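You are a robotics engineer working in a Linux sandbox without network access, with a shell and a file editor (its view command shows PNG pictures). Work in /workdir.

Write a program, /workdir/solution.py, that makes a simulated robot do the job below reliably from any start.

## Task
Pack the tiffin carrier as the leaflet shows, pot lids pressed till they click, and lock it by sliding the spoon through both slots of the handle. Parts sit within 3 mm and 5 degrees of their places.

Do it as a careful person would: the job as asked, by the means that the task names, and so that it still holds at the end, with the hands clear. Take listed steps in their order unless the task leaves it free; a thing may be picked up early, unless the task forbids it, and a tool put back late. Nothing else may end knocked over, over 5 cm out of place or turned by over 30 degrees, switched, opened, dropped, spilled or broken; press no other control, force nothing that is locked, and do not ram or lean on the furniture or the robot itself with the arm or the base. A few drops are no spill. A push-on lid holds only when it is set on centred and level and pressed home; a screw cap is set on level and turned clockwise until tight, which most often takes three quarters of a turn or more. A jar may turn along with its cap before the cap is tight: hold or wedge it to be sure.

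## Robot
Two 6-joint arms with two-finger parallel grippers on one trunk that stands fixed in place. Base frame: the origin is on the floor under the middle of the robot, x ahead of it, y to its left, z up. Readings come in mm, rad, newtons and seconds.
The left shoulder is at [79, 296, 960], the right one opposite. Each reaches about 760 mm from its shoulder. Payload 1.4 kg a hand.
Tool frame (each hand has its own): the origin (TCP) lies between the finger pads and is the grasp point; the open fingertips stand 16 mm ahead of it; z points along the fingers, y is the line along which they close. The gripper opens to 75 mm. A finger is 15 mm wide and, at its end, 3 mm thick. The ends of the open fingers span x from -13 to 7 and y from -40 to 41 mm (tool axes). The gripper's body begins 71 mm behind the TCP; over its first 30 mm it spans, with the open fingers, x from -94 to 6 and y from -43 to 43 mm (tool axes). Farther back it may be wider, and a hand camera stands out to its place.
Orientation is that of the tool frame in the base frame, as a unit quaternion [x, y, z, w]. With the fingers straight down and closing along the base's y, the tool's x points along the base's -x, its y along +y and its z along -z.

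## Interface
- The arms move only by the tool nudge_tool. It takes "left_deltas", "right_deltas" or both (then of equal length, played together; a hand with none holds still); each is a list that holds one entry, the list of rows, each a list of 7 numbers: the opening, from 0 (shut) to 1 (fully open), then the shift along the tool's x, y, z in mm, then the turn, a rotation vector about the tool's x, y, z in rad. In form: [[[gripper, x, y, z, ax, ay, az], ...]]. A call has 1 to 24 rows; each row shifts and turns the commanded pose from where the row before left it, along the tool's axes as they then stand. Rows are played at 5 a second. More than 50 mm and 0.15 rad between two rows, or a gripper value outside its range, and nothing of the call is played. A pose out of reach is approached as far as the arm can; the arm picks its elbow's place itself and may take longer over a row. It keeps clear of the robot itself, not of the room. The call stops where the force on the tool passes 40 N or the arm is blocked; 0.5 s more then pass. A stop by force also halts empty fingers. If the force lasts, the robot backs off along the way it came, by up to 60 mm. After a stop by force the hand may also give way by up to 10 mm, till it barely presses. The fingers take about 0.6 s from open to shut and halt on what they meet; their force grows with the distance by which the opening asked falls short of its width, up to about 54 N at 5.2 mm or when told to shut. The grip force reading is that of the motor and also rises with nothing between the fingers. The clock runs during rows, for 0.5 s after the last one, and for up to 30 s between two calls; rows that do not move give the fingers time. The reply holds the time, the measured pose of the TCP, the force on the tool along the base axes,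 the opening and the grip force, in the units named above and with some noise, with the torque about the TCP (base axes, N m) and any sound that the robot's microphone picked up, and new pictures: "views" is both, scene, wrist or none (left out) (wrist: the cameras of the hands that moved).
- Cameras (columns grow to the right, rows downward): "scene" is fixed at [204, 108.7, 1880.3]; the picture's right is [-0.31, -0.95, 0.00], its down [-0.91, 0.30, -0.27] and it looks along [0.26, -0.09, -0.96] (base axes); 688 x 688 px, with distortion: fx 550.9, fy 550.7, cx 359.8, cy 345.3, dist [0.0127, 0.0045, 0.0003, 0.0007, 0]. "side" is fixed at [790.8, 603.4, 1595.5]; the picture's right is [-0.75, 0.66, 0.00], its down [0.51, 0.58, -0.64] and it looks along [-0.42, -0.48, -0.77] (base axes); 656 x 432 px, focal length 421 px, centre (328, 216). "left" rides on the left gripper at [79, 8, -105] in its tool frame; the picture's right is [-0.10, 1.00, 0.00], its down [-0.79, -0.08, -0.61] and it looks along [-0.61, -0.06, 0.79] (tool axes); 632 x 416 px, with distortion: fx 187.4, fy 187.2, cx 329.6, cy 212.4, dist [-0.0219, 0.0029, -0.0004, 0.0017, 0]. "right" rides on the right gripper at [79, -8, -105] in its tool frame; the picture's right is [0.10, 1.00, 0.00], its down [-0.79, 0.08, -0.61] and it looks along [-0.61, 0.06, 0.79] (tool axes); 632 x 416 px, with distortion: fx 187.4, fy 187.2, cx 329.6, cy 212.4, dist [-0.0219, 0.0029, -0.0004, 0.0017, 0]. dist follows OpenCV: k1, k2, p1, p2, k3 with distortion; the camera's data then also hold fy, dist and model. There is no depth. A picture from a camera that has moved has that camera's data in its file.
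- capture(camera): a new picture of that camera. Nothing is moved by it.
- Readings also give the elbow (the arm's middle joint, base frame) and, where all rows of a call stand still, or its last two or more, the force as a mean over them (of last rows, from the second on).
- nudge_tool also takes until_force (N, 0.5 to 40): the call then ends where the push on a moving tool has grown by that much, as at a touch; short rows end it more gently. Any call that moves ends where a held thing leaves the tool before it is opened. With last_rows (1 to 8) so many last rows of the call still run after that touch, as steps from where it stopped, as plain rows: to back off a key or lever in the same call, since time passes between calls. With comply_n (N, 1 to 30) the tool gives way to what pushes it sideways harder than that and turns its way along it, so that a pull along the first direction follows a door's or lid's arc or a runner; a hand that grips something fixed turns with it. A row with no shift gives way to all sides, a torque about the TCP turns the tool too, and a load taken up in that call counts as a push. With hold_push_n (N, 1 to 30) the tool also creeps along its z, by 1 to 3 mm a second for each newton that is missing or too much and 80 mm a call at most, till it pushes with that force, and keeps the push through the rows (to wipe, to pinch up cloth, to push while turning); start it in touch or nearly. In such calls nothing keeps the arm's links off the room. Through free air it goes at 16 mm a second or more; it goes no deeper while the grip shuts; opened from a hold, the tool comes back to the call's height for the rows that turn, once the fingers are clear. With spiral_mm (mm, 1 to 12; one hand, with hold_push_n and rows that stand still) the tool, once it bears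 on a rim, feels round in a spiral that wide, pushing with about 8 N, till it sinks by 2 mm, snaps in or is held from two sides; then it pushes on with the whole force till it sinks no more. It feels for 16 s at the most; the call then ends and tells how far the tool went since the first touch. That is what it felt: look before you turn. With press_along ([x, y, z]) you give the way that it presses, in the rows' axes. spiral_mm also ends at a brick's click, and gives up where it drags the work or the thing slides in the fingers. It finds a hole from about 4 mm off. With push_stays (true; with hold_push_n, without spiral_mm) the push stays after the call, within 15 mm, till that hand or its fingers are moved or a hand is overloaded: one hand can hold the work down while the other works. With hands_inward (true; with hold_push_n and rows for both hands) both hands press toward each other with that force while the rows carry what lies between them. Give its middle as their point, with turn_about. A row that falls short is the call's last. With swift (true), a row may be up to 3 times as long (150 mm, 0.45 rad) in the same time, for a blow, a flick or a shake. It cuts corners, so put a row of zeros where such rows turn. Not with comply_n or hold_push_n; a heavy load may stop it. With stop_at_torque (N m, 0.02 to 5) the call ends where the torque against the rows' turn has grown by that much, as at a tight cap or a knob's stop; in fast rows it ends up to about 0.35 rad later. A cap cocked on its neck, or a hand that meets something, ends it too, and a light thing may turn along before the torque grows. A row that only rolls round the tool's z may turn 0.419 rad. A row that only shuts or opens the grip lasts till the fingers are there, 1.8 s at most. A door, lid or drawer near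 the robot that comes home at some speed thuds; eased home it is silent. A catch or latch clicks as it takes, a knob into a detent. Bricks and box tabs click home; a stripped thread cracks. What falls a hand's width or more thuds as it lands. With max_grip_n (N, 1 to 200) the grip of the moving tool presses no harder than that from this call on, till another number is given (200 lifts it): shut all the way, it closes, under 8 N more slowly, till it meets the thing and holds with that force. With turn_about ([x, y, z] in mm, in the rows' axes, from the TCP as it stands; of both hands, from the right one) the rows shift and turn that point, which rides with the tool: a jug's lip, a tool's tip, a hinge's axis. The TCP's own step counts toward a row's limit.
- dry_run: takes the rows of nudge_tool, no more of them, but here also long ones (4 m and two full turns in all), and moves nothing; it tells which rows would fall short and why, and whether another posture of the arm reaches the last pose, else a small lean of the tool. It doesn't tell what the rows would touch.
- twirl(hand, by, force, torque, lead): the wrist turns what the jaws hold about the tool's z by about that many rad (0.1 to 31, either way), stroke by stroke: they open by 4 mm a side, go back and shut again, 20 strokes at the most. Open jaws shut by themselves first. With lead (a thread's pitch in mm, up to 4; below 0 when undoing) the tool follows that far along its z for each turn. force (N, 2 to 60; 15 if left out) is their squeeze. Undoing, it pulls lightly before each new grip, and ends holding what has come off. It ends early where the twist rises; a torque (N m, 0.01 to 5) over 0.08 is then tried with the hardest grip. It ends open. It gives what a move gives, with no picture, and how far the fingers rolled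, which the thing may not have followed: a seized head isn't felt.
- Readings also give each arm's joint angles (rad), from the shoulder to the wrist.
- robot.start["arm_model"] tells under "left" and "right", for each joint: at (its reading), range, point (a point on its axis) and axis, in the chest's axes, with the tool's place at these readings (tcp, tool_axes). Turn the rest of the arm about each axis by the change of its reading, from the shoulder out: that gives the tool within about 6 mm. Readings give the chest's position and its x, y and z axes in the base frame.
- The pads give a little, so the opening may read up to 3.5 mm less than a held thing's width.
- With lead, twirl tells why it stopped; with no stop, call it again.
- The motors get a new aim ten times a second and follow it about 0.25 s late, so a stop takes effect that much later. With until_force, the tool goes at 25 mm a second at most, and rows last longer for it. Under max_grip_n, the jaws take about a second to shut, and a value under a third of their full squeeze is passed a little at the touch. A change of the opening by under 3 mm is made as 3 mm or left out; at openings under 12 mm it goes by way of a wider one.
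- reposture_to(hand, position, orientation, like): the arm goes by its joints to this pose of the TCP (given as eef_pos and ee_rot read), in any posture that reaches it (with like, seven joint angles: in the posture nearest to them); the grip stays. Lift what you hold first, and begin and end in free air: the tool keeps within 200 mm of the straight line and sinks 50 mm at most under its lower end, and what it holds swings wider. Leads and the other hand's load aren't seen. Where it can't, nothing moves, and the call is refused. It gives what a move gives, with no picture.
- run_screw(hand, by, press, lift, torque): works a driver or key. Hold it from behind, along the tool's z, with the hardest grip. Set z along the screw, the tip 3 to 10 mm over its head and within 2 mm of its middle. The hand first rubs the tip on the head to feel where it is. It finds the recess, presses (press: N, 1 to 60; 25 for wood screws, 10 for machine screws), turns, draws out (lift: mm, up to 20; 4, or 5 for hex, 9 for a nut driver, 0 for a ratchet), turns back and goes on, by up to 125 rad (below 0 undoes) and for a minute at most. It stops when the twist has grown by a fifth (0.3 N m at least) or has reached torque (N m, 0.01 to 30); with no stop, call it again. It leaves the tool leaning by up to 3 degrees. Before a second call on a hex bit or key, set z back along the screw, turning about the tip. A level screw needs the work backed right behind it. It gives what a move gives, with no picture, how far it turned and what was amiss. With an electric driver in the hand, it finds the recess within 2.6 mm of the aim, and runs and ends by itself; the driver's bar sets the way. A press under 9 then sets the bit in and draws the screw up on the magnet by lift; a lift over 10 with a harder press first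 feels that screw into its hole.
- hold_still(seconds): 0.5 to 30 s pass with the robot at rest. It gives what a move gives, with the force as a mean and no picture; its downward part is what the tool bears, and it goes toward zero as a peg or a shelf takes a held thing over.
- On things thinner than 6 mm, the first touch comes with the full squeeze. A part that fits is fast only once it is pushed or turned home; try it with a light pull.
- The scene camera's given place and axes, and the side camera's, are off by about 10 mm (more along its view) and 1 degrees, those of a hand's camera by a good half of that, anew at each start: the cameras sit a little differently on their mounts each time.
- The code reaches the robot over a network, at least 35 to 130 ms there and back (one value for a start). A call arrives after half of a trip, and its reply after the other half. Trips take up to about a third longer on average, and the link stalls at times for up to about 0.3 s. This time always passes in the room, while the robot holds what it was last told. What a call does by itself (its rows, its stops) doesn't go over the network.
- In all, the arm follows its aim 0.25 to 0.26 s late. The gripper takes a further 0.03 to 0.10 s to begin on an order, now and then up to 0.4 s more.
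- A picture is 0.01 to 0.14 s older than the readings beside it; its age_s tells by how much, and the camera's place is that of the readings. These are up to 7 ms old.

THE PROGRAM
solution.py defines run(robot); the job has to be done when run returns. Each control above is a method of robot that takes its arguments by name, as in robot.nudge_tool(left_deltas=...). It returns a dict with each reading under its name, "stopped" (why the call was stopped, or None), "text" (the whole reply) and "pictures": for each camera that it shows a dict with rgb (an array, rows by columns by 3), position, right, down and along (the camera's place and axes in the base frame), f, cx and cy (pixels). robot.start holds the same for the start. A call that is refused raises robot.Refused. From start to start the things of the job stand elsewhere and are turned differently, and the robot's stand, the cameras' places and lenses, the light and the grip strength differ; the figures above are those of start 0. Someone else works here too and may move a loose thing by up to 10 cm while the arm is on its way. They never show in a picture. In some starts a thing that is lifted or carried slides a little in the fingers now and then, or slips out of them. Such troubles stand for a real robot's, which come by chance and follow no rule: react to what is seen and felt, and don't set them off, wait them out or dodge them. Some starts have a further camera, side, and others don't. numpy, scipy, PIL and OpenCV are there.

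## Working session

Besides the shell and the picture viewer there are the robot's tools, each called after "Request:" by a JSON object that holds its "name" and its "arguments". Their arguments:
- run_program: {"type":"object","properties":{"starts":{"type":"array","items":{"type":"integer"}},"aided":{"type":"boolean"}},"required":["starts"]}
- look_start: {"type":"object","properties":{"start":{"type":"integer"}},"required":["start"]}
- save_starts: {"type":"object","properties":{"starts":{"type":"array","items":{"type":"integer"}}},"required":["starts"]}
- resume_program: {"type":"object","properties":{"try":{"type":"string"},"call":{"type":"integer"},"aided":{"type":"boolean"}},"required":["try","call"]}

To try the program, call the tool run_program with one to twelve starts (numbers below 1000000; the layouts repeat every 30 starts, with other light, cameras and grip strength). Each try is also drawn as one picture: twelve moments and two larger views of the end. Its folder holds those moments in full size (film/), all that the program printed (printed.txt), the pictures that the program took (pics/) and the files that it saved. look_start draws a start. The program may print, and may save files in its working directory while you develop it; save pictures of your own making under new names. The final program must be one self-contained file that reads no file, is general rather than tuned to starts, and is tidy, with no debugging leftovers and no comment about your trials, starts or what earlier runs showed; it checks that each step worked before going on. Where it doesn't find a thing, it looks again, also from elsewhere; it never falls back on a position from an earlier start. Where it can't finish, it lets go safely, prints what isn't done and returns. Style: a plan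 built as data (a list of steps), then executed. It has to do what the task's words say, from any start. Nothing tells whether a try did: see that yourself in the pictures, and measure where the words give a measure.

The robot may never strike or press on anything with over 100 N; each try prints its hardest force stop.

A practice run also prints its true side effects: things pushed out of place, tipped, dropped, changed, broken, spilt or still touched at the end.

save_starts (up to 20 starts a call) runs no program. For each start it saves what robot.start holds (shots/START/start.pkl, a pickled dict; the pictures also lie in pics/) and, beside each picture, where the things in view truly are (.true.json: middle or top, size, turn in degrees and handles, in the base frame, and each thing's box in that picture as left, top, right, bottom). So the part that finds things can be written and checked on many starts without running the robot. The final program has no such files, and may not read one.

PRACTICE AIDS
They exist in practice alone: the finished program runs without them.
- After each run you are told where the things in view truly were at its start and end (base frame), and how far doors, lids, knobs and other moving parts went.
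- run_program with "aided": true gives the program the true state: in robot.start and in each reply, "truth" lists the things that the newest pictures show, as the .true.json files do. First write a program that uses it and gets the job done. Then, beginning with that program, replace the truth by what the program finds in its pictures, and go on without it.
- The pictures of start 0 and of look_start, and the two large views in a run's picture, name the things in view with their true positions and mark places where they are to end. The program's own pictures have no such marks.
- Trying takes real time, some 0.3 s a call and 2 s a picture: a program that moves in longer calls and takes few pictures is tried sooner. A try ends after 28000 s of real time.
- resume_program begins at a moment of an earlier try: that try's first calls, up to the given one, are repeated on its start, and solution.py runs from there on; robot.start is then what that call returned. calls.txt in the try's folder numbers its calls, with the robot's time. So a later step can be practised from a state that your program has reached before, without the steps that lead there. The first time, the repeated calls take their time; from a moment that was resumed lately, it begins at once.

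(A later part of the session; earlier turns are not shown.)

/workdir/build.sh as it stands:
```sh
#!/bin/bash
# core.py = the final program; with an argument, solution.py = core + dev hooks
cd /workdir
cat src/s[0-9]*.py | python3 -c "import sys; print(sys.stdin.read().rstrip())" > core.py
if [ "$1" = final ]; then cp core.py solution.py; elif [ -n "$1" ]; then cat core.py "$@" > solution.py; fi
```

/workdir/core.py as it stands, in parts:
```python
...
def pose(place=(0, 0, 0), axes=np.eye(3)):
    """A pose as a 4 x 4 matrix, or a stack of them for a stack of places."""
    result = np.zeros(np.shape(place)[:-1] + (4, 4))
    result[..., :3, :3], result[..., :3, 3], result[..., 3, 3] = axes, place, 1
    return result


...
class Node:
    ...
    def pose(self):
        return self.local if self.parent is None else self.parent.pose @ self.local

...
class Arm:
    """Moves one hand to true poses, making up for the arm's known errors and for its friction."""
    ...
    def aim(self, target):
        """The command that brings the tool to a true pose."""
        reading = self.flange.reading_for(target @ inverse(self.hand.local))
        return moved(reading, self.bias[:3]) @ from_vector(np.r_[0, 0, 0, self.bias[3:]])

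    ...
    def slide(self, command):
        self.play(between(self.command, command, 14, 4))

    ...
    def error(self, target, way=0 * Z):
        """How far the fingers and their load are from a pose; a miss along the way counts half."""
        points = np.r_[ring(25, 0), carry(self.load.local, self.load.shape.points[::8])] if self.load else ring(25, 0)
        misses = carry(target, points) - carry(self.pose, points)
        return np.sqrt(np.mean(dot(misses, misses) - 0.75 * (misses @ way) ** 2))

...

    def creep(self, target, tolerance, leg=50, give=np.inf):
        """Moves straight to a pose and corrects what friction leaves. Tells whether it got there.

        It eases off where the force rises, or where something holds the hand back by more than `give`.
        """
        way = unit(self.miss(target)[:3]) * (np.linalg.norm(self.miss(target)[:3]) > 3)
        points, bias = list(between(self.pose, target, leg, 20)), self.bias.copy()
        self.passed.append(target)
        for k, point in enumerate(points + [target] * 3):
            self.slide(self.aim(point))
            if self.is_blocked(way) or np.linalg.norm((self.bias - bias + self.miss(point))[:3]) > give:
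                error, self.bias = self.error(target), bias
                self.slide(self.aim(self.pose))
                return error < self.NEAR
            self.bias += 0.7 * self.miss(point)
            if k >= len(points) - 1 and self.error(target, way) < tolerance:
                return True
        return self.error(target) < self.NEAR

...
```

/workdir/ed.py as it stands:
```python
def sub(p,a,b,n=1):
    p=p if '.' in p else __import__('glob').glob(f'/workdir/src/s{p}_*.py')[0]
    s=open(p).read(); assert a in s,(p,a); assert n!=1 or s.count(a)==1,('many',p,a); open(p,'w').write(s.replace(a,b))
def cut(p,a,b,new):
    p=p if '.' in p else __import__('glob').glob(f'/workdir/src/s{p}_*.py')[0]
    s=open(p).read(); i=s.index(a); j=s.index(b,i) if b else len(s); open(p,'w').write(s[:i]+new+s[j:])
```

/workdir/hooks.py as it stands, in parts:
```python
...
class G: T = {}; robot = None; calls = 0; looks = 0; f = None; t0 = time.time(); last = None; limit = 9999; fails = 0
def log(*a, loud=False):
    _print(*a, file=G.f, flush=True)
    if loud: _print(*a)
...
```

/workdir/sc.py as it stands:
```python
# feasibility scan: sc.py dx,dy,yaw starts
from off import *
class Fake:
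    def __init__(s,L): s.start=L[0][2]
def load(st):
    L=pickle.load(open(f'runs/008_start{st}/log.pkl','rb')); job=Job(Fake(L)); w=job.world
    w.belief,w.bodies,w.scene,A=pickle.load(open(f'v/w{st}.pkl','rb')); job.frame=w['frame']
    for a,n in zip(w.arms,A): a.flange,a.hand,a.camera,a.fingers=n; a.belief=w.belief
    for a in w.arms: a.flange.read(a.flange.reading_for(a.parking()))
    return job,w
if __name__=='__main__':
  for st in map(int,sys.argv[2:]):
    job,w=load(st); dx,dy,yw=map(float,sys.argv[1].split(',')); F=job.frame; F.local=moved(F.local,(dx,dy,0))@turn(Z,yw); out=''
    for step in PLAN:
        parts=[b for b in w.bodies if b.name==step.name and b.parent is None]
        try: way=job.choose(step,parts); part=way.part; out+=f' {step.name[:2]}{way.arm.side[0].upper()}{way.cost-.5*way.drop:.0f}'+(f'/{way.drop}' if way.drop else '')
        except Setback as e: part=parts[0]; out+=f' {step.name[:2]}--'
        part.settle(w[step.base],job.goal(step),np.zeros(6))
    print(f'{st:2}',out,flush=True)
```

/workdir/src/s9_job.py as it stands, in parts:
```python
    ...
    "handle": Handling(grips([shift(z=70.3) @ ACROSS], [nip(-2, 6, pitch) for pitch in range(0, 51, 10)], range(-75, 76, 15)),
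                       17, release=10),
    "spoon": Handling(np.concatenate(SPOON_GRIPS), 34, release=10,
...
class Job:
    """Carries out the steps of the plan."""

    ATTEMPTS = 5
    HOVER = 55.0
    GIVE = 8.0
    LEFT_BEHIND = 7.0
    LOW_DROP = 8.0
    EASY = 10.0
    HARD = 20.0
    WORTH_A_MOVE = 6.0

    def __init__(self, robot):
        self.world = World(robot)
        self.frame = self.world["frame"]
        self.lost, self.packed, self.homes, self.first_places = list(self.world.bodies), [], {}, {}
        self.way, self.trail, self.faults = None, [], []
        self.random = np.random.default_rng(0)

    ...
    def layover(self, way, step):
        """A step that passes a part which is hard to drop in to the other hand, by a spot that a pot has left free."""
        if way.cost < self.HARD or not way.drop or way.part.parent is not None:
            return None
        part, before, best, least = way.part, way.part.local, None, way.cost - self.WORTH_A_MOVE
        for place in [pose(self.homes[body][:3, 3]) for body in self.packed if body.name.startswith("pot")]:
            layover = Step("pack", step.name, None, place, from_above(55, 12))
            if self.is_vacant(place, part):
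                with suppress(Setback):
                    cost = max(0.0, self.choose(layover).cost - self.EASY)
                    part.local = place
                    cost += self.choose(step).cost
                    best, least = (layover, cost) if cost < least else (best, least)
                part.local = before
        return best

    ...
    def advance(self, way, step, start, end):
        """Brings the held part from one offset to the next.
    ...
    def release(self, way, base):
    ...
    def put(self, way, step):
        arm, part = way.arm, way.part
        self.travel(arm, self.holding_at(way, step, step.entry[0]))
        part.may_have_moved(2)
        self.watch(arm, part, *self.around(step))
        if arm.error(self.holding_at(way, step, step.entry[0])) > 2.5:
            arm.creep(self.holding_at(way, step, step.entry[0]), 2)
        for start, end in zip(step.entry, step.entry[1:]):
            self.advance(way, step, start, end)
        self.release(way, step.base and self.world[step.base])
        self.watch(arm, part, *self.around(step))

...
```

View /workdir/v/m0.png

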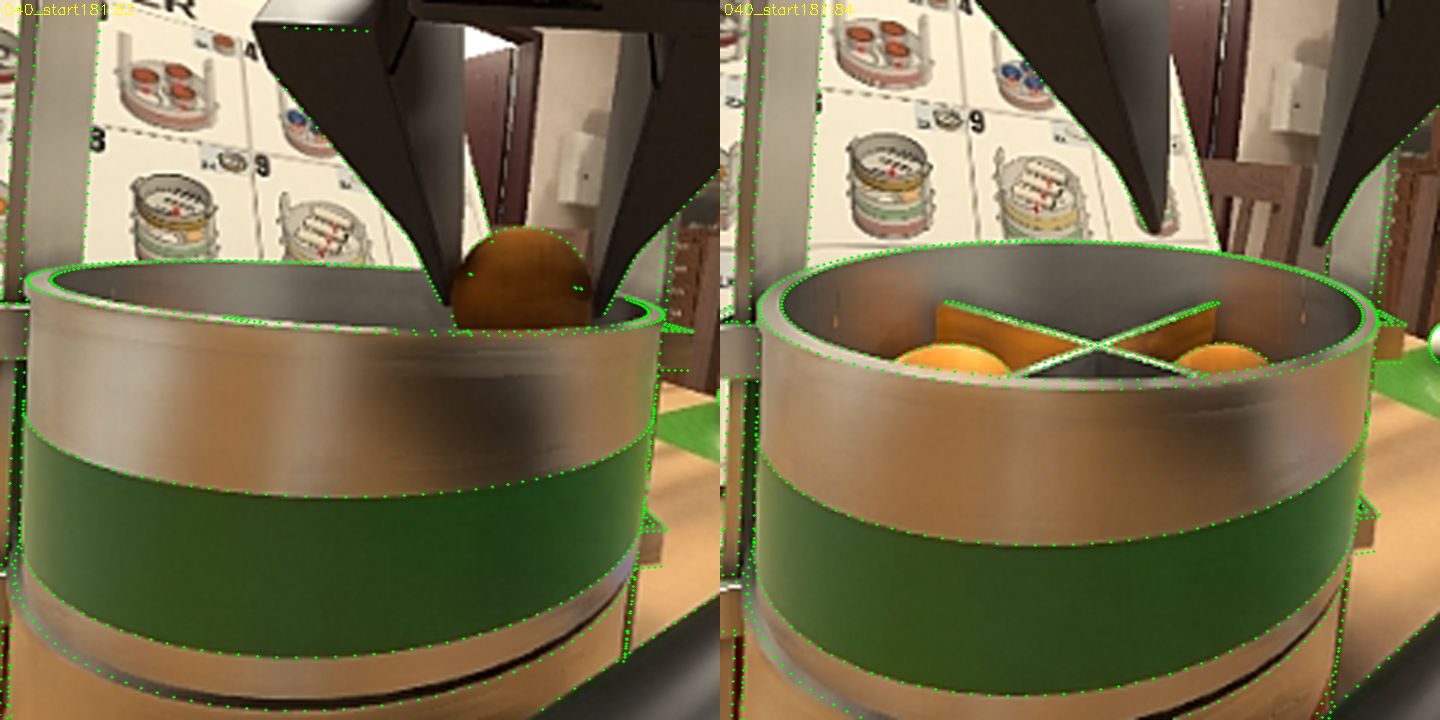

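```bash
cd /workdir && cat src/s8_planning.py; sed -n 170,229p src/s2_parts.py; cat rw.py
```

```text
# ---------------------------------------------------------------- planning

AMPLE = 30.0


def clearance(arm, tools, gap, solids, load=None):
    """For a stack of the tool's poses, how far the arm and its load stay from solids and from the table."""
    own = gripper_balls(gap) if load is None else np.r_[gripper_balls(gap), load]
    wrist = arm.linkage.balls(tools)
    points = np.concatenate([carry(tools, own[:, :3]), wrist[..., :3]], 1).reshape(-1, 3).astype(np.float32)
    radii = np.tile(np.r_[own[:, 3], wrist[0, :, 3]], len(tools)).astype(np.float32)
    x, y, z = np.ascontiguousarray(points.T)
    least = np.minimum(2 * (z - radii - TABLE_HEIGHT) + 2, AMPLE)
    lowest = (z - radii).min()
    for solid in solids:
        centre, half = solid.bounds
        if centre[2] + half[2] + AMPLE < lowest:
            continue
        near = np.flatnonzero(np.abs(y - np.float32(centre[1])) - radii < half[1] + AMPLE)
        for column, k in (z, 2), (x, 0):
            near = near[np.abs(column[near] - centre[k]) - radii[near] < half[k] + AMPLE]
        if len(near):
            least[near] = np.minimum(least[near], solid.distance(points[near]) - radii[near])
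    return least.reshape(len(tools), -1).min(1)


def drawn_back(tools, distance):
    """The tool, moved up as steeply as it can while its pads slide along what lies between them."""
    across = tools[..., :3, 1]
    return moved(tools, distance * unit(Z - across * across[..., 2:]))


def strain(arm, paths, gap, solids, wanted, reserve=0.0):
    """How near each path, a row of the tool's poses, comes to the arm's limits, to obstacles and to a level view."""
    flat = paths.reshape((-1,) + paths.shape[-3:])
    room = np.full(len(flat), -1.0)
    likely = np.flatnonzero(arm.linkage.room(flat[:, 0]) > -25)
    room[likely] = arm.room(flat[likely]).min(1) - reserve
    cost, reached = np.full(len(flat), np.inf), np.flatnonzero(room > 1.5)
    if len(reached):
        clear = clearance(arm, flat[reached].reshape(-1, 4, 4), gap, solids).reshape(len(reached), -1).min(1)
        slope = flat[reached, 0, 2, :3] @ unit(arm.camera.local[:3, 3])
        crowding = 10 * np.exp(-np.maximum(clear, -4) / wanted) + 2 * np.maximum(-4 - clear, 0)
        cost[reached] = 10 * np.exp(-room[reached] / 4) + crowding + 4 * np.exp(-10 * slope)
    return cost.reshape(paths.shape[:-3])


def waypoints(arm, goal, count):
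    """Poses through which a way may lead, and which of them the hand has passed before.

    The others lie beside each end, on arcs about the shoulder, and at random between the ends.
    """
    start, shoulder = arm.pose, pose(arm.linkage.base)
    random, nodes = np.random.default_rng(count), [start, goal]
    for frame in arm.passed[:-40:-1]:
        if all(sum(apart(frame, node)) > 8 for node in nodes):
            nodes.append(frame)
    known = len(nodes)
    sweep = np.diff([np.degrees(np.arctan2(*(end - shoulder)[1::-1, 3])) for end in (start, goal)])[0]
    for (end, sign), part in product(((start, 1), (goal, -1)), (1 / 3, 2 / 3, 1)):
        nodes.append(shoulder @ turn(Z, sign * part * sweep) @ inverse(shoulder) @ end)
    for end in start, goal:
        backward = unit(-end[:3, 2] * [1, 1, 0] + 0.3 * end[:3, 0] * [1, 1, 0])
        nodes += [moved(end, way * far + Z * up)
                  for way, far in ((X, 0), *product((-X, backward), (50, 110, 180))) for up in (0, 40, 100)][1:]
    for end in [start, goal] * count:
        place = start[:3, 3] + random.random() * (goal - start)[:3, 3] + random.uniform((-180, -60, 0), (20, 60, 130))
        axes = turn(Z, random.uniform(-100, 100)) @ end if arm.load else pointing(*random.uniform((-60, 10), (60, 40)))
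        nodes.append(pose(place, axes[:3, :3]))
        step = random.random() * random.uniform((-170, -80, -10, -50), (20, 80, 90, 50))
        nodes.append(pose(end[:3, 3] + step[:3], (turn(Z, step[3]) @ end)[:3, :3]))
    return np.array(nodes), np.arange(len(nodes)) < known


def cheapest_legs(costs):
    """The cost and the legs of the cheapest path from node 0 to node 1."""
    total, previous = dijkstra(costs, indices=0, return_predecessors=True)
    legs = [(previous[1], 1)]
    while legs[0][0] > 0:
        legs.insert(0, (previous[legs[0][0]], legs[0][0]))
    return total[1], legs


def route(arm, goal, solids):
    """The corners of a clear way to a goal, each with the least clearance on the way to it. A load stays level.

    Legs are checked only as the cheapest path comes to use them; those that pass where one was blocked are tried later.
    """
    load = arm.load and np.concatenate([solid.placed(arm.load.local).balls() for solid in arm.load.shape.solids])
    for count in 25, 60, 100:
        nodes, known = waypoints(arm, goal, count)
        clear = clearance(arm, nodes, arm.gap, solids, load)
        least = min(4, clear[0] - 1, clear[1] - 1)
        room = arm.room(nodes)
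        nodes, tightest = nodes[known | (clear > least + 3) & (room > 3)], min(0.5, room[0] - 0.5)
        spans = nodes[None, :, :3, 3] - nodes[:, None, :3, 3]
        cosine = (np.einsum("aij,bij->ab", nodes[:, :3, :3], nodes[:, :3, :3]) - 1) / 2
        costs = np.linalg.norm(spans, axis=-1) + 60 * np.arccos(np.clip(cosine, -1, 1)) + 50
        suspect, margins, best, lowest = np.zeros_like(costs), np.full_like(costs, np.nan), None, np.inf
        for turn_number in range(8 * count):
            total, legs = cheapest_legs(costs + suspect * np.isnan(margins))
            if total >= 0.97 * lowest or best and turn_number > 80:
                break
            for a, b in [leg for leg in legs[::-1] if np.isnan(margins[leg])]:
                steps = between(nodes[a], nodes[b], 12, 4)
                room = arm.room(steps)
                clear = clearance(arm, steps, arm.gap, solids, load) if room.min() > tightest else room - 99
                margins[a, b] = clear.min()
                costs[a, b] += (150 * np.exp(-clear / 5) + 0.4 * (AMPLE - clear)).sum() if clear.min() > least else np.inf
                if clear.min() < 12:
                    spot = steps[clear.argmin(), :3, 3] - nodes[:, None, :3, 3]
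                    along = np.clip(dot(spot, spans) / (dot(spans, spans) + 1), 0, 1)
                    suspect += 40 * (np.linalg.norm(along[..., None] * spans - spot, axis=-1) < 35)
                if clear.min() <= least:
                    break
            if sum(costs[leg] for leg in legs) < lowest:
                best, lowest = [(nodes[b], margins[a, b]) for a, b in legs], sum(costs[leg] for leg in legs)
        if best:
            return best
    raise Setback(f"the {arm.side} arm finds no clear way")



def finger_cuts(gap):
    """The corners of the cuts through both fingers, as (finger, cut, corner, xyz)."""
    cuts = np.array([list(product((back, FINGER_FRONT), (gap / 2, gap / 2 + thickness), [z]))
                     for z, back, thickness in FINGER])
    return np.array([cuts, cuts * [1, -1, 1]])


@lru_cache
def gripper_balls(gap):
    """Points with radii that cover the fingers, the palm, the motor and the camera, with a margin far from the tips."""
    balls = []
    for z in np.r_[16:-28:-4, -28:-64:-7]:
        back, thickness = (np.interp(-z, -FINGER[:, 0], FINGER[:, column]) for column in (1, 2))
        x = FINGER_FRONT - 0.35 * thickness
        while True:
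            radius = np.interp(x, (back, FINGER_FRONT), (min(thickness, 8), thickness)) / 2
            balls += [(max(x, back + 0.7 * radius), side * (gap / 2 + radius), z, radius) for side in (-1, 1)]
            if x < back + 0.7 * radius:
                break
            x -= radius + 2
    width = max(46, gap / 2 + 24)
    balls += list(product(np.linspace(-83, -3, 7), np.linspace(11 - width, width - 11, 6), [-75], [14]))
    balls += list(product((-91, 5), (3 - width, width - 3), (-64, -75, -85), [6]))
    balls += list(product(range(-89, 4, 9), (5 - width, width - 5), [-61], [5]))
    balls += [(-84, 0, -96, 16)] + [(-44, 0, z, 30) for z in range(-100, -201, -20)]
    balls = np.r_[np.array(balls, float), CAMERA_BALLS]
    balls[:, 3] += np.interp(-balls[:, 2], (30, 60), (0, 2.5))
    return balls


def gripper_shape(gap, side):
    """The edges of the fingers that their own camera sees. The two grippers mirror each other."""
    shape = Shape()
    front = np.c_[np.full(8, 6.9), FINGER[1:9, 2] + 0.15, FINGER[1:9, 0]]
    back = np.c_[FINGER[1:6, 1], (10.4 - FINGER[1:6, 0]) / 22.5, FINGER[1:6, 0]]
    edges = [(sign, edge) for sign in (1, -1) for edge in [front] + [back] * (gap > 40)]
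    edges.append((1, np.array([[7.5, 5, -60.9], [7.5, 20, -60.9]])))
    if gap > 60:
        edges += [(1, np.array([[3, 24.15, -61.1], [-14, 24.15, -61.1]])),
                  (-1, np.array([[7.8, -8, -62.9], [7.8, -33, -62.9]])),
                  (-1, np.array([[4.6, -35.1, -64], [4.6, -35.1, -69]]))]
    for sign, edge in edges:
        shape.path((edge + [0, gap / 2, 0]) * [1, -sign * side, 1], spacing=2)
    return shape


def pinch(depth, pitch):
    """The tool's pose when its pads reach that deep below a level edge along x, centred on the origin."""
    cos, sin = np.cos(np.radians(pitch)), np.sin(np.radians(pitch))
    front = FINGER[0, 0] - (depth + min(sin, 0) * 10) / cos
    span = (26.8 - 0.92 * front) / (cos + 0.92 * sin)
    return pointing(0, pitch) @ shift(span / 2 * cos - FINGER_FRONT, 0, -front - span / 2 * sin)


def nip(x, z, pitch):
    """The tool's pose when the spot (x, z) of its pads lies beside the origin."""
    return pointing(0, pitch) @ shift(-x, 0, -z)


# rw.py run:step ... : the way chosen for a step on a saved state
from sc3 import *
for a in sys.argv[1:]:
    run,ks=a.split(':'); out=[]
    for k in map(int,ks.split(',')):
        if not os.path.exists(f'{rdir(run)}/S{k:02d}.bin'): continue
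        job=state(run,k); t=time.time()
        try: way=job.choose(PLAN[k]); out.append(detail(job,PLAN[k],way)[5:]+' %.1fs'%(time.time()-t))
        except Setback as e: out.append(str(e))
    print(run); print('   '+'\n   '.join(out))
```

```bash
cd /workdir && export OMP_NUM_THREADS=1; cat sc3.py | head -70; python3 rw.py 040_start181:13 040_start193:13 040_start187:13
```

```text
# offline: rehearsal and dry plan with routes on saved worlds
from sc import *
import time
G.f=sys.stdout; print=core._print
def detail(job,step,way):
    H=HANDLING[step.name]; a=way.arm; T=way.origin@way.grip; P=moved(job.goal(step)@way.put_turn@way.grip,way.drop*Z); w=job.world
    c=lambda T,g,wo:clearance(a,T[None],g,w.solids(wo))[0]
    return f'{step.name[:7]} {a.side[0]} c{way.cost:.0f} d{way.drop} {describe(T)} r{a.room(T[None])[0]:.0f} c{c(T,H.width+H.spare,None):.0f} > {describe(P)} r{a.room(P[None])[0]:.0f} c{c(P,H.width+H.release,way.part):.1f}'
def jump(arm,T): arm.flange.read(arm.flange.reading_for(T))
def trav(w,arm,T):
    try: r=route(arm,T,w.solids(arm.load)); s=str([round(float(c)) for _,c in r])
    except Setback as e: s='NOWAY'
    jump(arm,T); return s
def move(job,way,step):
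    w=job.world; job.way=way; arm,part=way.arm,way.part; H=HANDLING[step.name]; txt=detail(job,step,way)
    for a in w.arms:
        if a is not arm: txt+=' park'*(trav(w,a,a.parking())=='NOWAY')
    part.local=job.homes[part]=way.origin; T=part.pose@way.grip; r1=trav(w,arm,drawn_back(T,55)); jump(arm,T); part.settle(arm.hand,part.pose,np.zeros(6)); arm.load=part; arm.gap=H.width; jump(arm,moved(T,H.lift*Z))
    r2=trav(w,arm,job.holding_at(way,step,step.entry[0])); P=job.holding_at(way,step,(0,0,0))
    part.settle(step.base and w[step.base],job.goal(step)@way.put_turn,np.zeros(6)); arm.load=None; arm.gap=H.width+H.release; jump(arm,drawn_back(P,30))
    if VERB or way.cost-.5*way.drop>14 or 'NOWAY' in r1+r2 or 'park' in txt or step.base is None: print('  ',txt,r1,r2)
Job.move=move; VERB=os.environ.get('V')
if __name__=="__main__":
  for st in map(int,sys.argv[1:]):
    job,w=load(st); job.first_places={job.frame:job.frame.pose}; job.homes={}; print('START',st,v(job.frame.pose[:2,3],0))
    for step in PLAN:
        try: getattr(job,step.action)(step,0)
        except Setback as e: print('  ',e); p=job.candidates(step)[0]; p.settle(w[step.base],job.goal(step),np.zeros(6)); job.packed.append(p)
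040_start181
   e  r c17 d23 h-20 p50 r-0 r58 c6 > h-46 p50 r-1 r23 c2.4 3.2s
040_start193
   e  r c12 d17 h-10 p50 r0 r54 c6 > h-47 p50 r-1 r24 c2.2 2.3s
040_start187
   e  r c15 d23 h90 p-10 r-5 r41 c6 > h135 p-11 r-4 r12 c2.4 3.2s
```

```bash
cd /workdir && export OMP_NUM_THREADS=1; cp -r src src_old12; cat > e50.py <<'E'
from ed import *
sub('7','''                error, self.bias = self.error(target), bias
                self.slide(self.aim(self.pose))
                return error < self.NEAR
''','''                error = self.error(target)
                self.ease_off(bias)
                return error < self.NEAR
''')
sub('7','''    def creep(self, target''','''    def ease_off(self, bias):
        """Stays where it is, without the push that has built up since the hand was last free and had that bias."""
        self.bias = bias
        self.slide(self.aim(self.pose))

    def creep(self, target''')
sub('9','''            self.advance(way, step, start, end)
        self.release(''','''            bias = arm.bias.copy()
            self.advance(way, step, start, end)
        if not way.drop:
            arm.ease_off(bias)
        self.release(''')
sub('9','''17, release=10),''','''17, release=10, lean=2.2),''')
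sub('9','''    HARD = 20.0
''','')
sub('9','way.cost < self.HARD or','way.cost < self.EASY + self.WORTH_A_MOVE or')
E
python3 e50.py && ./build.sh && diff src_old12/s9_job.py src/s9_job.py; cat mk.py; cat extra037.py | head -30; sed -n 120,160p hooks.py
```

```text
61c61
<                        17, release=10),
---
>                        17, release=10, lean=2.2),
133d132
<     HARD = 20.0
216c215
<         if way.cost < self.HARD or not way.drop or way.part.parent is not None:
---
>         if way.cost < self.EASY + self.WORTH_A_MOVE or not way.drop or way.part.parent is not None:
394a394
>             bias = arm.bias.copy()
395a396,397
>         if not way.drop:
>             arm.ease_off(bias)
# mk.py SPEC [run step]: builds the dev solution.py. SPEC like "0-22" or "0-22;5:0,1,9,15-22" (per start subsets); with run and step it holds the state saved before that step
import sys,base64,subprocess,re,os,pickle
subprocess.run(['./build.sh']); state=''; S={}
for part in sys.argv[1].split(';'):
    who,_,ks=part.rpartition(':'); ks=[k for r in ks.split(',') for k in range(int(r.split('-')[0]),int(r.split('-')[-1])+1)]
    for n in who.split(',') if who else [None]:
        if n is not None: s=pickle.load(open(f'shots/{n}/start.pkl','rb')); n=round(float(s['left_eef_pos'][0]+s['right_eef_pos'][1]),1)
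        S[n]=ks
if len(sys.argv)>3:
    import glob; d=glob.glob(f'runs/{sys.argv[2]}*')[0]; k=int(sys.argv[3]); state=base64.b64encode(open(f'{d}/S{k:02d}.bin','rb').read()).decode()
    print(d,[l for l in open(d+'/log.txt') if l.startswith((f'STEP {k} ','DONE'))])
extra=open('extra.py').read() if os.environ.get('X') else ''
open('solution.py','w').write(open('core.py').read()+open('hooks.py').read()+extra+f'\nSUBSETS={S}\nDUMP={os.environ.get("DUMP",1)}\nSTATE="{state}"\n')

_put = Job.put; G.dropped = False
def _dput(job, way, step):
    if step.name == 'spoon' and not G.dropped and job.first_places[job.frame][1, 3] < -30:
        G.dropped = True; log('TEST DROP', loud=True)
        way.arm.creep(moved(way.arm.pose, np.array([20.0, -70, 0])), 6); way.arm.open_to(46)
    _put(job, way, step)
Job.put = _dput
            log(f'STEP {k} {PLAN[k].name} call {G.calls} real {time.time() - G.t0:.0f} cpu {time.process_time():.0f}', {a: (b[0], round(b[1])) for a, b in G.T.items()})
            ok = job.do(PLAN[k]); report(job, PLAN[k])
            if not ok:
                log('FAILED', k, PLAN[k].name, loud=True); G.fails += 1; job.finish()
                if G.fails > 2 or any(a.load for a in job.world.arms) or PLAN[k].name.endswith('tin'): break
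                job.packed += job.candidates(PLAN[k])[:1]
        open(f'S{k + 1:02d}.bin', 'wb').write(zlib.compress(pickle.dumps((job, k + 1, G.calls, G.looks))))
        job.finish(); log('DONE call', G.calls, *job.faults, loud=True)
    except Exception:
        log(traceback.format_exc()[-1500:]); print(traceback.format_exc().splitlines()[-1])
    log('END', G.calls, round(time.time() - G.t0), round(time.process_time()), G.T, (G.last or {}).get('time_s'), time.time())
_loc = World.locate
def _locked(w, s, p):
    import fcntl
    try: f = open('/tmp/loc%d' % (os.getpid() % 3), 'w'); fcntl.flock(f, fcntl.LOCK_EX)
    except OSError: f = None
    try: return _loc(w, s, p)
    finally: f and f.close()
World.locate = _locked
```

```bash
cd /workdir && export OMP_NUM_THREADS=1; cat > extra.py <<'E'

_ease = Arm.ease_off; G.provoked = False
def _pease(arm, bias):
    if arm.load and arm.load.name == 'handle' and not G.provoked and sys._getframe(1).f_code.co_name == 'put' and arm.load.pose[2, 3] > 900:
        G.provoked = True; log('PROVOKE', loud=True)
        arm.bias = bias + np.r_[-6, 0, -7, 0, 0, 0]; arm.slide(arm.aim(arm.pose)); return
    _ease(arm, bias)
Arm.ease_off = _pease
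E
X=1 DUMP=0 python3 mk.py "0,21,22"
```

```text
(no output)
```

Request:
{"name": "run_program", "arguments": {"starts": [63,89,193,95], "aided": true}}

```text
start 63: the program ran to its end; ended at 167 s after 101 calls; force stops 0; side effects: none; picture: runs/041_start63/film.png
truly, at the start (base frame, mm): red tin middle [470.0, 395.0, 787.0], turned -90.0 degrees; chutney pot middle [420.0, -115.0, 776.0], turned 0.0 degrees; chutney pot middle [420.0, -185.0, 776.0], turned -90.0 degrees; chutney pot middle [420.0, -255.0, 776.0], turned -90.0 degrees; pitha roll middle [393.0, -340.0, 769.0], turned -90.0 degrees; cross divider middle [600.0, -140.0, 777.0], turned 0.0 degrees; orange laddoo middle [570.0, -267.0, 777.0], turned 0.0 degrees; white coconut laddoo middle [570.0, -337.0, 777.0], turned 0.0 degrees; green tin middle [630.0, 398.0, 787.0], turned -90.0 degrees; orange laddoo middle [640.0, -267.0, 777.0], turned 0.0 degrees; pitha roll middle [445.0, -340.0, 769.0], turned -90.0 degrees; pitha roll middle [497.0, -340.0, 769.0], turned -90.0 degrees; white coconut laddoo middle [640.0, -337.0, 777.0], turned 0.0 degrees; carrier lid middle [593.0, 262.0, 791.0], turned -11.0 degrees; carrier handle middle [460.0, 50.0, 798.0], turned -90.0 degrees; locking spoon middle [375.0, 28.0, 775.0], turned -90.0 degrees
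truly, at the end (base frame, mm): red tin middle [470.0, 395.0, 787.0], turned -90.0 degrees; chutney pot middle [420.0, -115.0, 776.0], turned 0.0 degrees; chutney pot middle [420.0, -185.0, 776.0], turned -90.0 degrees; chutney pot middle [420.0, -255.0, 776.0], turned -90.0 degrees; pitha roll middle [393.0, -340.0, 769.0], turned -90.0 degrees; cross divider middle [600.0, -140.0, 777.0], turned 0.0 degrees; orange laddoo middle [570.0, -267.0, 777.0], turned 0.0 degrees; white coconut laddoo middle [570.0, -337.0, 777.0], turned 0.0 degrees; green tin middle [630.0, 398.0, 787.0], turned -90.0 degrees; orange laddoo middle [640.0, -267.0, 777.0], turned 0.0 degrees; pitha roll middle [445.0, -340.0, 769.0], turned -90.0 degrees; pitha roll middle [497.0, -340.0, 769.0], turned -90.0 degrees; white coconut laddoo middle [640.0, -337.0, 777.0], turned 0.0 degrees; carrier lid middle [593.0, 262.0, 791.0], turned -11.0 degrees; carrier handle middle [544.0, 32.0, 968.0], turned -104.0 degrees; locking spoon middle [542.0, 15.0, 938.0], turned -104.0 degrees
PROVOKE
DONE call 101

start 89: the program ran to its end; ended at 155 s after 98 calls; force stops 0; side effects: none; picture: runs/041_start89/film.png
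truly, at the start (base frame, mm): red tin middle [470.0, 345.0, 787.0], turned -90.0 degrees; chutney pot middle [420.0, -165.0, 776.0], turned 0.0 degrees; chutney pot middle [420.0, -235.0, 776.0], turned -90.0 degrees; chutney pot middle [420.0, -305.0, 776.0], turned -90.0 degrees; pitha roll middle [393.0, -390.0, 769.0], turned -90.0 degrees; cross divider middle [600.0, -190.0, 777.0], turned 0.0 degrees; orange laddoo middle [570.0, -317.0, 777.0], turned 0.0 degrees; white coconut laddoo middle [570.0, -387.0, 777.0], turned 0.0 degrees; green tin middle [630.0, 345.0, 787.0], turned -90.0 degrees; orange laddoo middle [640.0, -317.0, 777.0], turned 0.0 degrees; pitha roll middle [445.0, -390.0, 769.0], turned -90.0 degrees; pitha roll middle [497.0, -390.0, 769.0], turned -90.0 degrees; white coconut laddoo middle [640.0, -387.0, 777.0], turned 0.0 degrees; carrier lid middle [611.0, 190.0, 771.0], turned -6.0 degrees; carrier handle middle [460.0, 0.0, 798.0], turned -90.0 degrees; locking spoon middle [375.0, -22.0, 775.0], turned -90.0 degrees
truly, at the end (base frame, mm): red tin middle [470.0, 345.0, 787.0], turned -90.0 degrees; chutney pot middle [420.0, -165.0, 776.0], turned 0.0 degrees; chutney pot middle [420.0, -235.0, 776.0], turned -90.0 degrees; chutney pot middle [420.0, -305.0, 776.0], turned -90.0 degrees; pitha roll middle [393.0, -390.0, 769.0], turned -90.0 degrees; cross divider middle [600.0, -190.0, 777.0], turned 0.0 degrees; orange laddoo middle [570.0, -317.0, 777.0], turned 0.0 degrees; white coconut laddoo middle [570.0, -387.0, 777.0], turned 0.0 degrees; green tin middle [630.0, 345.0, 787.0], turned -90.0 degrees; orange laddoo middle [640.0, -317.0, 777.0], turned 0.0 degrees; pitha roll middle [445.0, -390.0, 769.0],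 turned -90.0 degrees; pitha roll middle [497.0, -390.0, 769.0], turned -90.0 degrees; white coconut laddoo middle [640.0, -387.0, 777.0], turned 0.0 degrees; carrier lid middle [611.0, 190.0, 771.0], turned -6.0 degrees; carrier handle middle [545.0, -18.0, 969.0], turned -104.0 degrees; locking spoon middle [543.0, -35.0, 939.0], turned -104.0 degrees
PROVOKE
DONE call 98

start 193: the program ran to its end; ended at 166 s after 99 calls; force stops 0; side effects: none; picture: runs/041_start193/film.png
truly, at the start (base frame, mm): red tin middle [470.0, 245.0, 787.0], turned -90.0 degrees; chutney pot middle [420.0, -265.0, 776.0], turned 0.0 degrees; chutney pot middle [420.0, -335.0, 776.0], turned -90.0 degrees; chutney pot middle [420.0, -405.0, 776.0], turned -90.0 degrees; pitha roll middle [393.0, -490.0, 769.0], turned -90.0 degrees; cross divider middle [600.0, -290.0, 777.0], turned 0.0 degrees; orange laddoo middle [570.0, -417.0, 777.0], turned 0.0 degrees; white coconut laddoo middle [570.0, -487.0, 777.0], turned 0.0 degrees; green tin middle [631.0, 247.0, 787.0], turned -90.0 degrees; orange laddoo middle [640.0, -417.0, 777.0], turned 0.0 degrees; pitha roll middle [445.0, -490.0, 769.0], turned -90.0 degrees; pitha roll middle [497.0, -490.0, 769.0], turned -90.0 degrees; white coconut laddoo middle [640.0, -487.0, 777.0], turned 0.0 degrees; carrier lid middle [599.0, 111.0, 791.0], turned 0.0 degrees; carrier handle middle [460.0, -100.0, 798.0], turned -90.0 degrees; locking spoon middle [375.0, -122.0, 775.0], turned -90.0 degrees
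truly, at the end (base frame, mm): red tin middle [470.0, 245.0, 787.0], turned -90.0 degrees; chutney pot middle [420.0, -265.0, 776.0], turned 0.0 degrees; chutney pot middle [420.0, -335.0, 776.0], turned -90.0 degrees; chutney pot middle [420.0, -405.0, 776.0], turned -90.0 degrees; pitha roll middle [393.0, -490.0, 769.0], turned -90.0 degrees; cross divider middle [600.0, -290.0, 777.0], turned 0.0 degrees; orange laddoo middle [570.0, -417.0, 777.0], turned 0.0 degrees; white coconut laddoo middle [570.0, -487.0, 777.0], turned 0.0 degrees; green tin middle [631.0, 247.0, 787.0], turned -90.0 degrees; orange laddoo middle [640.0, -417.0, 777.0], turned 0.0 degrees; pitha roll middle [445.0, -490.0, 769.0], turned -90.0 degrees; pitha roll middle [497.0, -490.0, 769.0], turned -90.0 degrees; white coconut laddoo middle [640.0, -487.0, 777.0], turned 0.0 degrees; carrier lid middle [599.0, 111.0, 791.0], turned 0.0 degrees; carrier handle middle [542.0, -82.0, 968.0], turned -109.0 degrees; locking spoon middle [536.0, -101.0, 938.0], turned -109.0 degrees
PROVOKE
DONE call 99

start 95: the program ran to its end; ended at 169 s after 105 calls; force stops 0; side effects: tc frame was pushed out of place; picture: runs/041_start95/film.png
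truly, at the start (base frame, mm): red tin middle [420.0, 295.0, 787.0], turned -90.0 degrees; chutney pot middle [370.0, -215.0, 776.0], turned 0.0 degrees; chutney pot middle [370.0, -285.0, 776.0], turned -90.0 degrees; chutney pot middle [370.0, -355.0, 776.0], turned -90.0 degrees; pitha roll middle [343.0, -440.0, 769.0], turned -90.0 degrees; cross divider middle [550.0, -240.0, 777.0], turned 0.0 degrees; orange laddoo middle [520.0, -367.0, 777.0], turned 0.0 degrees; white coconut laddoo middle [520.0, -437.0, 777.0], turned 0.0 degrees; green tin middle [580.0, 295.0, 787.0], turned -90.0 degrees; orange laddoo middle [590.0, -367.0, 777.0], turned 0.0 degrees; pitha roll middle [395.0, -440.0, 769.0], turned -90.0 degrees; pitha roll middle [447.0, -440.0, 769.0], turned -90.0 degrees; white coconut laddoo middle [590.0, -437.0, 777.0], turned 0.0 degrees; carrier lid middle [556.0, 127.0, 771.0], turned 3.0 degrees; carrier handle middle [410.0, -50.0, 798.0], turned -90.0 degrees; locking spoon middle [325.0, -72.0, 775.0], turned -90.0 degrees
truly, at the end (base frame, mm): red tin middle [420.0, 295.0, 787.0], turned -90.0 degrees; chutney pot middle [370.0, -215.0, 776.0], turned 0.0 degrees; chutney pot middle [370.0, -285.0, 776.0], turned -90.0 degrees; chutney pot middle [370.0, -355.0, 776.0], turned -90.0 degrees; pitha roll middle [343.0, -440.0, 769.0], turned -90.0 degrees; cross divider middle [550.0, -240.0, 777.0], turned 0.0 degrees; orange laddoo middle [520.0, -367.0, 777.0], turned 0.0 degrees; white coconut laddoo middle [520.0, -437.0, 777.0], turned 0.0 degrees; green tin middle [580.0, 295.0, 787.0], turned -90.0 degrees; orange laddoo middle [590.0, -367.0, 777.0], turned 0.0 degrees; pitha roll middle [395.0, -440.0, 769.0],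 turned -90.0 degrees; pitha roll middle [447.0, -440.0, 769.0], turned -90.0 degrees; white coconut laddoo middle [590.0, -437.0, 777.0], turned 0.0 degrees; carrier lid middle [556.0, 127.0, 771.0], turned 3.0 degrees; carrier handle middle [502.0, -89.0, 968.0], turned -112.0 degrees; locking spoon middle [494.0, -105.0, 938.0], turned -112.0 degrees
PROVOKE
DONE call 105
```

```bash
cd /workdir; for r in 63 89 193 95; do echo "== $r"; python3 lg.py 041_start$r 0 22 | grep -a -E "^(MISFIT|FRAME|WAY|!!|PROV)" | cut -c1-200; done; python3 lg.py 041_start89 21 21 | tail -14 | cut -c1-200;  python3 lg.py 041_start95 0 0 | tail -24 | cut -c1-200
```

```text
== 63
WAY frame left cost 5.4 drop 0 from [578.2  50.7 759. ] pick h0 p40 r0 put h-16 p40 r-0 grip [ -3.5  69.  200.7]
FRAME [541.8 29.8 759.0 -0.1 0 -15.7]
WAY handle left cost 2.3 drop 0 from [454.   49.3 759. ] pick h-90 p0 r60 put h-106 p0 r60 grip [ 5.2 -2.  73.3]
PROVOKE
MISFIT handle [1.0 1.5 0.3] [-0.5 -0.9 0.4 -2.1 1.1 179.7]
FRAME [541.3 32.1 759.1 -0.2 0.1 -14.4] | handle [-0.5 -0.9 169.9 -2.1 1.1 179.7] T[544 32 968 y-104 t0]
WAY spoon right cost 3.7 drop 0 from [369.4  27.3 774.8] pick h90 p35 r0 put h76 p35 r0 grip [ -0.  -93.3   6.3]
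MISFIT spoon [0.9 0.9 0.3] [-0.6 -0.6 -0.7 0.9 0.3 -0.3]
FRAME [539.7 31.5 759.3 -0.1 0.2 -13.7] | handle [-1.2 -0.5 169.7 -0.4 0.2 179.7] T[544 32 968 y-104 t0] | spoon [-0.6 -16.9 180.9 0.9 0.3 -0.3] T[542 15 938 y-104 t0]
== 89
WAY frame right cost 5.3 drop 0 from [577.5  -9.5 759. ] pick h1 p50 r-0 put h-15 p50 r-0 grip [  3.6  69.  200.1]
FRAME [543.6 -32.5 759.0 0.1 0.2 165.5]
WAY handle left cost 2.3 drop 0 from [453.6 -10.8 759. ] pick h-90 p0 r60 put h-104 p0 r60 grip [ 5.2 -2.  73.3]
PROVOKE
MISFIT handle [2.8 1.5 1.7] [-2.5 -1.2 0.1 -2.0 1.2 178.2]
FRAME [540.7 -30.1 759.1 0.2 0.2 166.0] | handle [2.5 1.2 169.6 0.8 1.3 -1.7] T[545 -18 969 y-104 t6]
WAY spoon right cost 2.7 drop 0 from [368.6 -33.  774.9] pick h90 p35 r0 put h76 p35 r0 grip [ -0.  -93.3   6.3]
MISFIT spoon [1.0 0.8 0.5] [-0.8 0.6 0.1 0.6 -0.5 -0.5]
FRAME [540.6 -30.6 759.3 0.3 0.1 165.9] | handle [-0.7 0.7 170.3 0 5.5 -0.2] T[545 -18 969 y-104 t6] | spoon [0.8 15.7 181.7 0.7 1.0 179.5] T[543 -35 939 y-104 t2]
== 193
WAY frame right cost 1.8 drop 0 from [550.6 -92.9 758.9] pick h0 p40 r0 put h-16 p40 r-0 grip [  3.5  69.  200.7]
FRAME [512.8 -79.8 758.9 0.2 0 164.0]
WAY handle right cost 2.3 drop 0 from [426.9 -94.  759. ] pick h90 p-0 r-60 put h74 p-0 r-60 grip [-5.2 -2.  73.3]
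PROVOKE
MISFIT handle [1.4 1.7 0.2] [1.3 -0.6 0.1 0 -1.7 -0.2]
FRAME [511.0 -79.8 759.0 -0.2 0 162.0] | handle [-1.3 0.6 169.6 2.7 0 179.7] T[542 -86 968 y-109 t0]
WAY spoon right cost 2.4 drop 0 from [ 342.1 -116.4  774.7] pick h90 p25 r0 put h72 p25 r-0 grip [ -0.  -92.5   7.1]
MISFIT spoon [2.2 1.1 0.2] [-0.5 -1.9 -1.5 1.0 -0.4 0.2]
FRAME [509.5 -76.0 759.1 0 0.3 161.0] | handle [0.7 0.6 169.4 0.2 0.4 -179.9] T[542 -82 968 y-109 t0] | spoon [0.5 18.2 180.1 -0.7 -1.6 -179.8] T[536 -101 938 y-109 t0]
== 95
WAY frame right cost 1.8 drop 0 from [521.1 -48.  759. ] pick h-1 p40 r-0 put h-17 p40 r-0 grip [  3.5  69.  200.7]
FRAME [496.4 -82.5 759.0 0 0.1 164.0]
WAY handle right cost 2.3 drop 0 from [399.7 -46.1 759. ] pick h90 p-0 r-60 put h74 p-0 r-60 grip [-5.2 -2.  73.3]
PROVOKE
MISFIT handle [3.1 1.4 0.6] [3.1 -0.3 0.5 -0.1 -1.4 -0.6]
FRAME [488.9 -84.3 759.1 0.5 0.4 158.5] | handle [-3.1 0.3 170 2.2 -0.1 179.3] T[502 -88 968 y-112 t0]
WAY spoon right cost 2.6 drop 0 from [315.1 -68.  774.8] pick h90 p25 r-0 put h68 p25 r0 grip [ -0.  -92.5   7.1]
MISFIT spoon [1.1 0.2 0] [-0.1 -1.0 -0.6 0 -0.2 0]
FRAME [488.7 -84.9 759.5 0.5 0 158.2] | handle [-1.6 0.2 169.9 1.2 -0.2 179.8] T[502 -89 968 y-112 t0] | spoon [0.1 17.3 181.0 0.3 -0.1 180] T[494 -105 938 y-112 t0]
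c49 l1 [539.5 -29.5 1030.5] lag [-0.4 0.7 0.9] 0.3 F [1 -1 -1] g16.9 T[549 -21 996 y-105 t1]
c50 l1 [539.3 -28.5 1029.1] lag [-0.6 0.6 2.2] 0.3 F [3 -2 -1] g16.9 T[549 -20 994 y-105 t1]
LOOK 13 c51 l h[0.2 -0.4 0] fg0.41  | frame 1228 s0.39 d[0.3 -1.1 0 0 0 0.4] | handle 393 s0.38 d[-0.3 0.1 0 0.1 0.3 0]
c52 l2 [538.5 -27.6 1006.4] lag [-0.2 0.8 -2.1] 0.6 F [1 -2 -1] g16.9 T[548 -19 973 y-104 t1]
c53 l1 [538.8 -27.6 1003.1] lag [-0.3 1.2 -1.7] 0.5 F [-1 2 -2] g16.9 T[548 -19 969 y-104 t1]
PROVOKE
c54 l1 [534.9 -27.8 1002.2] lag [-2.6 0.7 -4.2] 0.8 F [1 1 0] g16.9 T[546 -18 969 y-104 t0]
c55 l1 [534.1 -27.3 1000.4] lag [-1.8 0.2 -2.4] 0.8 F [2 -1 1] g27.9
c56 l3 [503.7 -20.1 1009.8] lag [-1.3 -0.3 0.4] 0.3 F [3 -2 0] g27.9
c57 l1 [506.0 -20.6 1015.5] lag [0 -0.2 -1.5] 0.5 F [-2 2 -0] g27.9
LOOK 14 c58 l h[-0.1 0.3 -0.7] fg0.39  | frame 1091 s0.39 d[2.2 -0.2 0 0 0 0.1] | handle 491 s0.38 d[0.1 -0.2 0.2 0.9 0.4 -1.5]
MISFIT handle [2.8 1.5 1.7] [-2.5 -1.2 0.1 -2.0 1.2 178.2]
FRAME [540.7 -30.1 759.1 0.2 0.2 166.0] | handle [2.5 1.2 169.6 0.8 1.3 -1.7] T[545 -18 969 y-104 t6]
TRUE handle [-85.0 -363.0 182.0] yaw -14 tilt 6 basetilt 0 est [-2.5 -1.2 0.1 -2.0 1.2 178.2] goal [0 0 169.5]
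c13 r12 [510.9 -114.2 1012.9] lag [3.5 -1.5 1.5] 0.4 F [-3 -2 -1] g75.1
c14 r1 [512.0 -114.5 1012.5] lag [2.4 -1.2 1.9] 0.2 F [-0 -0 -1] g25.0
LOOK 6 c15 r h[1.5 0.8 -0.9] fg0.52  | frame 1475 s0.33 d[-1.0 -0.9 -0.1 0.2 -0.3 0.4]
c16 r1 [518.7 -115.6 1014.1] lag [1.1 0.1 1.3] 0.2 F [-3 -1 -1] g25.0
LOOK 7 c17 r h[0 0.2 -0.4] fg0.54  | frame 1446 s0.33 d[-1.4 -0.7 0 -0.1 0 1.1]
c18 r2 [519.7 -115.6 985.9] lag [1.4 0.4 2.3] 0.2 F [2 2 2] g25.0
c19 r2 [523.7 -114.0 962.0] lag [-0.9 -0.6 -0.3] 0.3 F [-0 0 2] g25.0
c20 r1 [521.5 -115.2 958.8] lag [-0.2 0 1.3] 0.5 F [4 2 0] g25.0
c21 r2 [521.2 -114.5 958.3] lag [0.1 -0.7 1.8] 0.4 F [2 1 0] g2.9
c22 r1 [516.6 -117.8 965.1] lag [4.5 3.2 6.2] 2.1 F [-1 -1 -6] g2.9
c23 r1 [517.2 -116.5 967.1] lag [7.1 4.2 7.8] 2.6 F [-0 -1 -5] g2.9
c24 r1 [520.6 -114.6 970.6] lag [6.5 3.7 6.5] 2.6 F [-2 -1 -4] g2.9
LOOK 8 c25 r h[0.9 -1.4 0.5] fg0.55  | frame 1711 s0.35 d[-0.1 1.9 -1.6 0.6 0 -0.3]
c26 r5 [470.6 -145.7 970.3] lag [7.7 4.2 7.6] 2.7 F [4 2 -3] g2.9
LOOK 9 c27 r h[0.6 -0.7 1.4] fg0.53  | frame 1694 s0.33 d[-2.7 -1.4 0.5 -0.4 0.6 0.7]
c28 r1 [470.5 -144.8 971.5] lag [7.1 4.0 6.8] 2.6 F [-2 -1 -3] g2.9
c29 r1 [469.8 -145.8 960.3] lag [7.8 5.1 5.9] 2.7 F [2 -0 -1] g2.9
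c30 r1 [470.3 -145.6 958.6] lag [7.7 5.6 6.8] 2.9 F [-2 -1 -3] g2.9
c31 r1 [470.2 -146.2 959.0] lag [7.2 4.7 6.5] 2.4 F [2 1 -4] g2.9
c32 r1 [475.0 -143.6 963.2] lag [2.3 2.1 2.3] 0.8 F [-2 -1 -0] g19.8
c33 r3 [480.3 -139.4 998.6] lag [1.5 -0.6 1.5] 0.3 F [0 -1 -1] g19.8
c34 r1 [476.0 -141.3 994.9] lag [2.0 -2.1 1.4] 0.2 F [-4 -2 -1] g19.8
LOOK 10 c35 r h[-0.8 -0.2 -0.6] fg0.45  | frame 1543 s0.37 d[-1.0 -0.3 0 0.1 0 1.7]
FRAME [496.4 -82.5 759.0 0 0.1 164.0]
```

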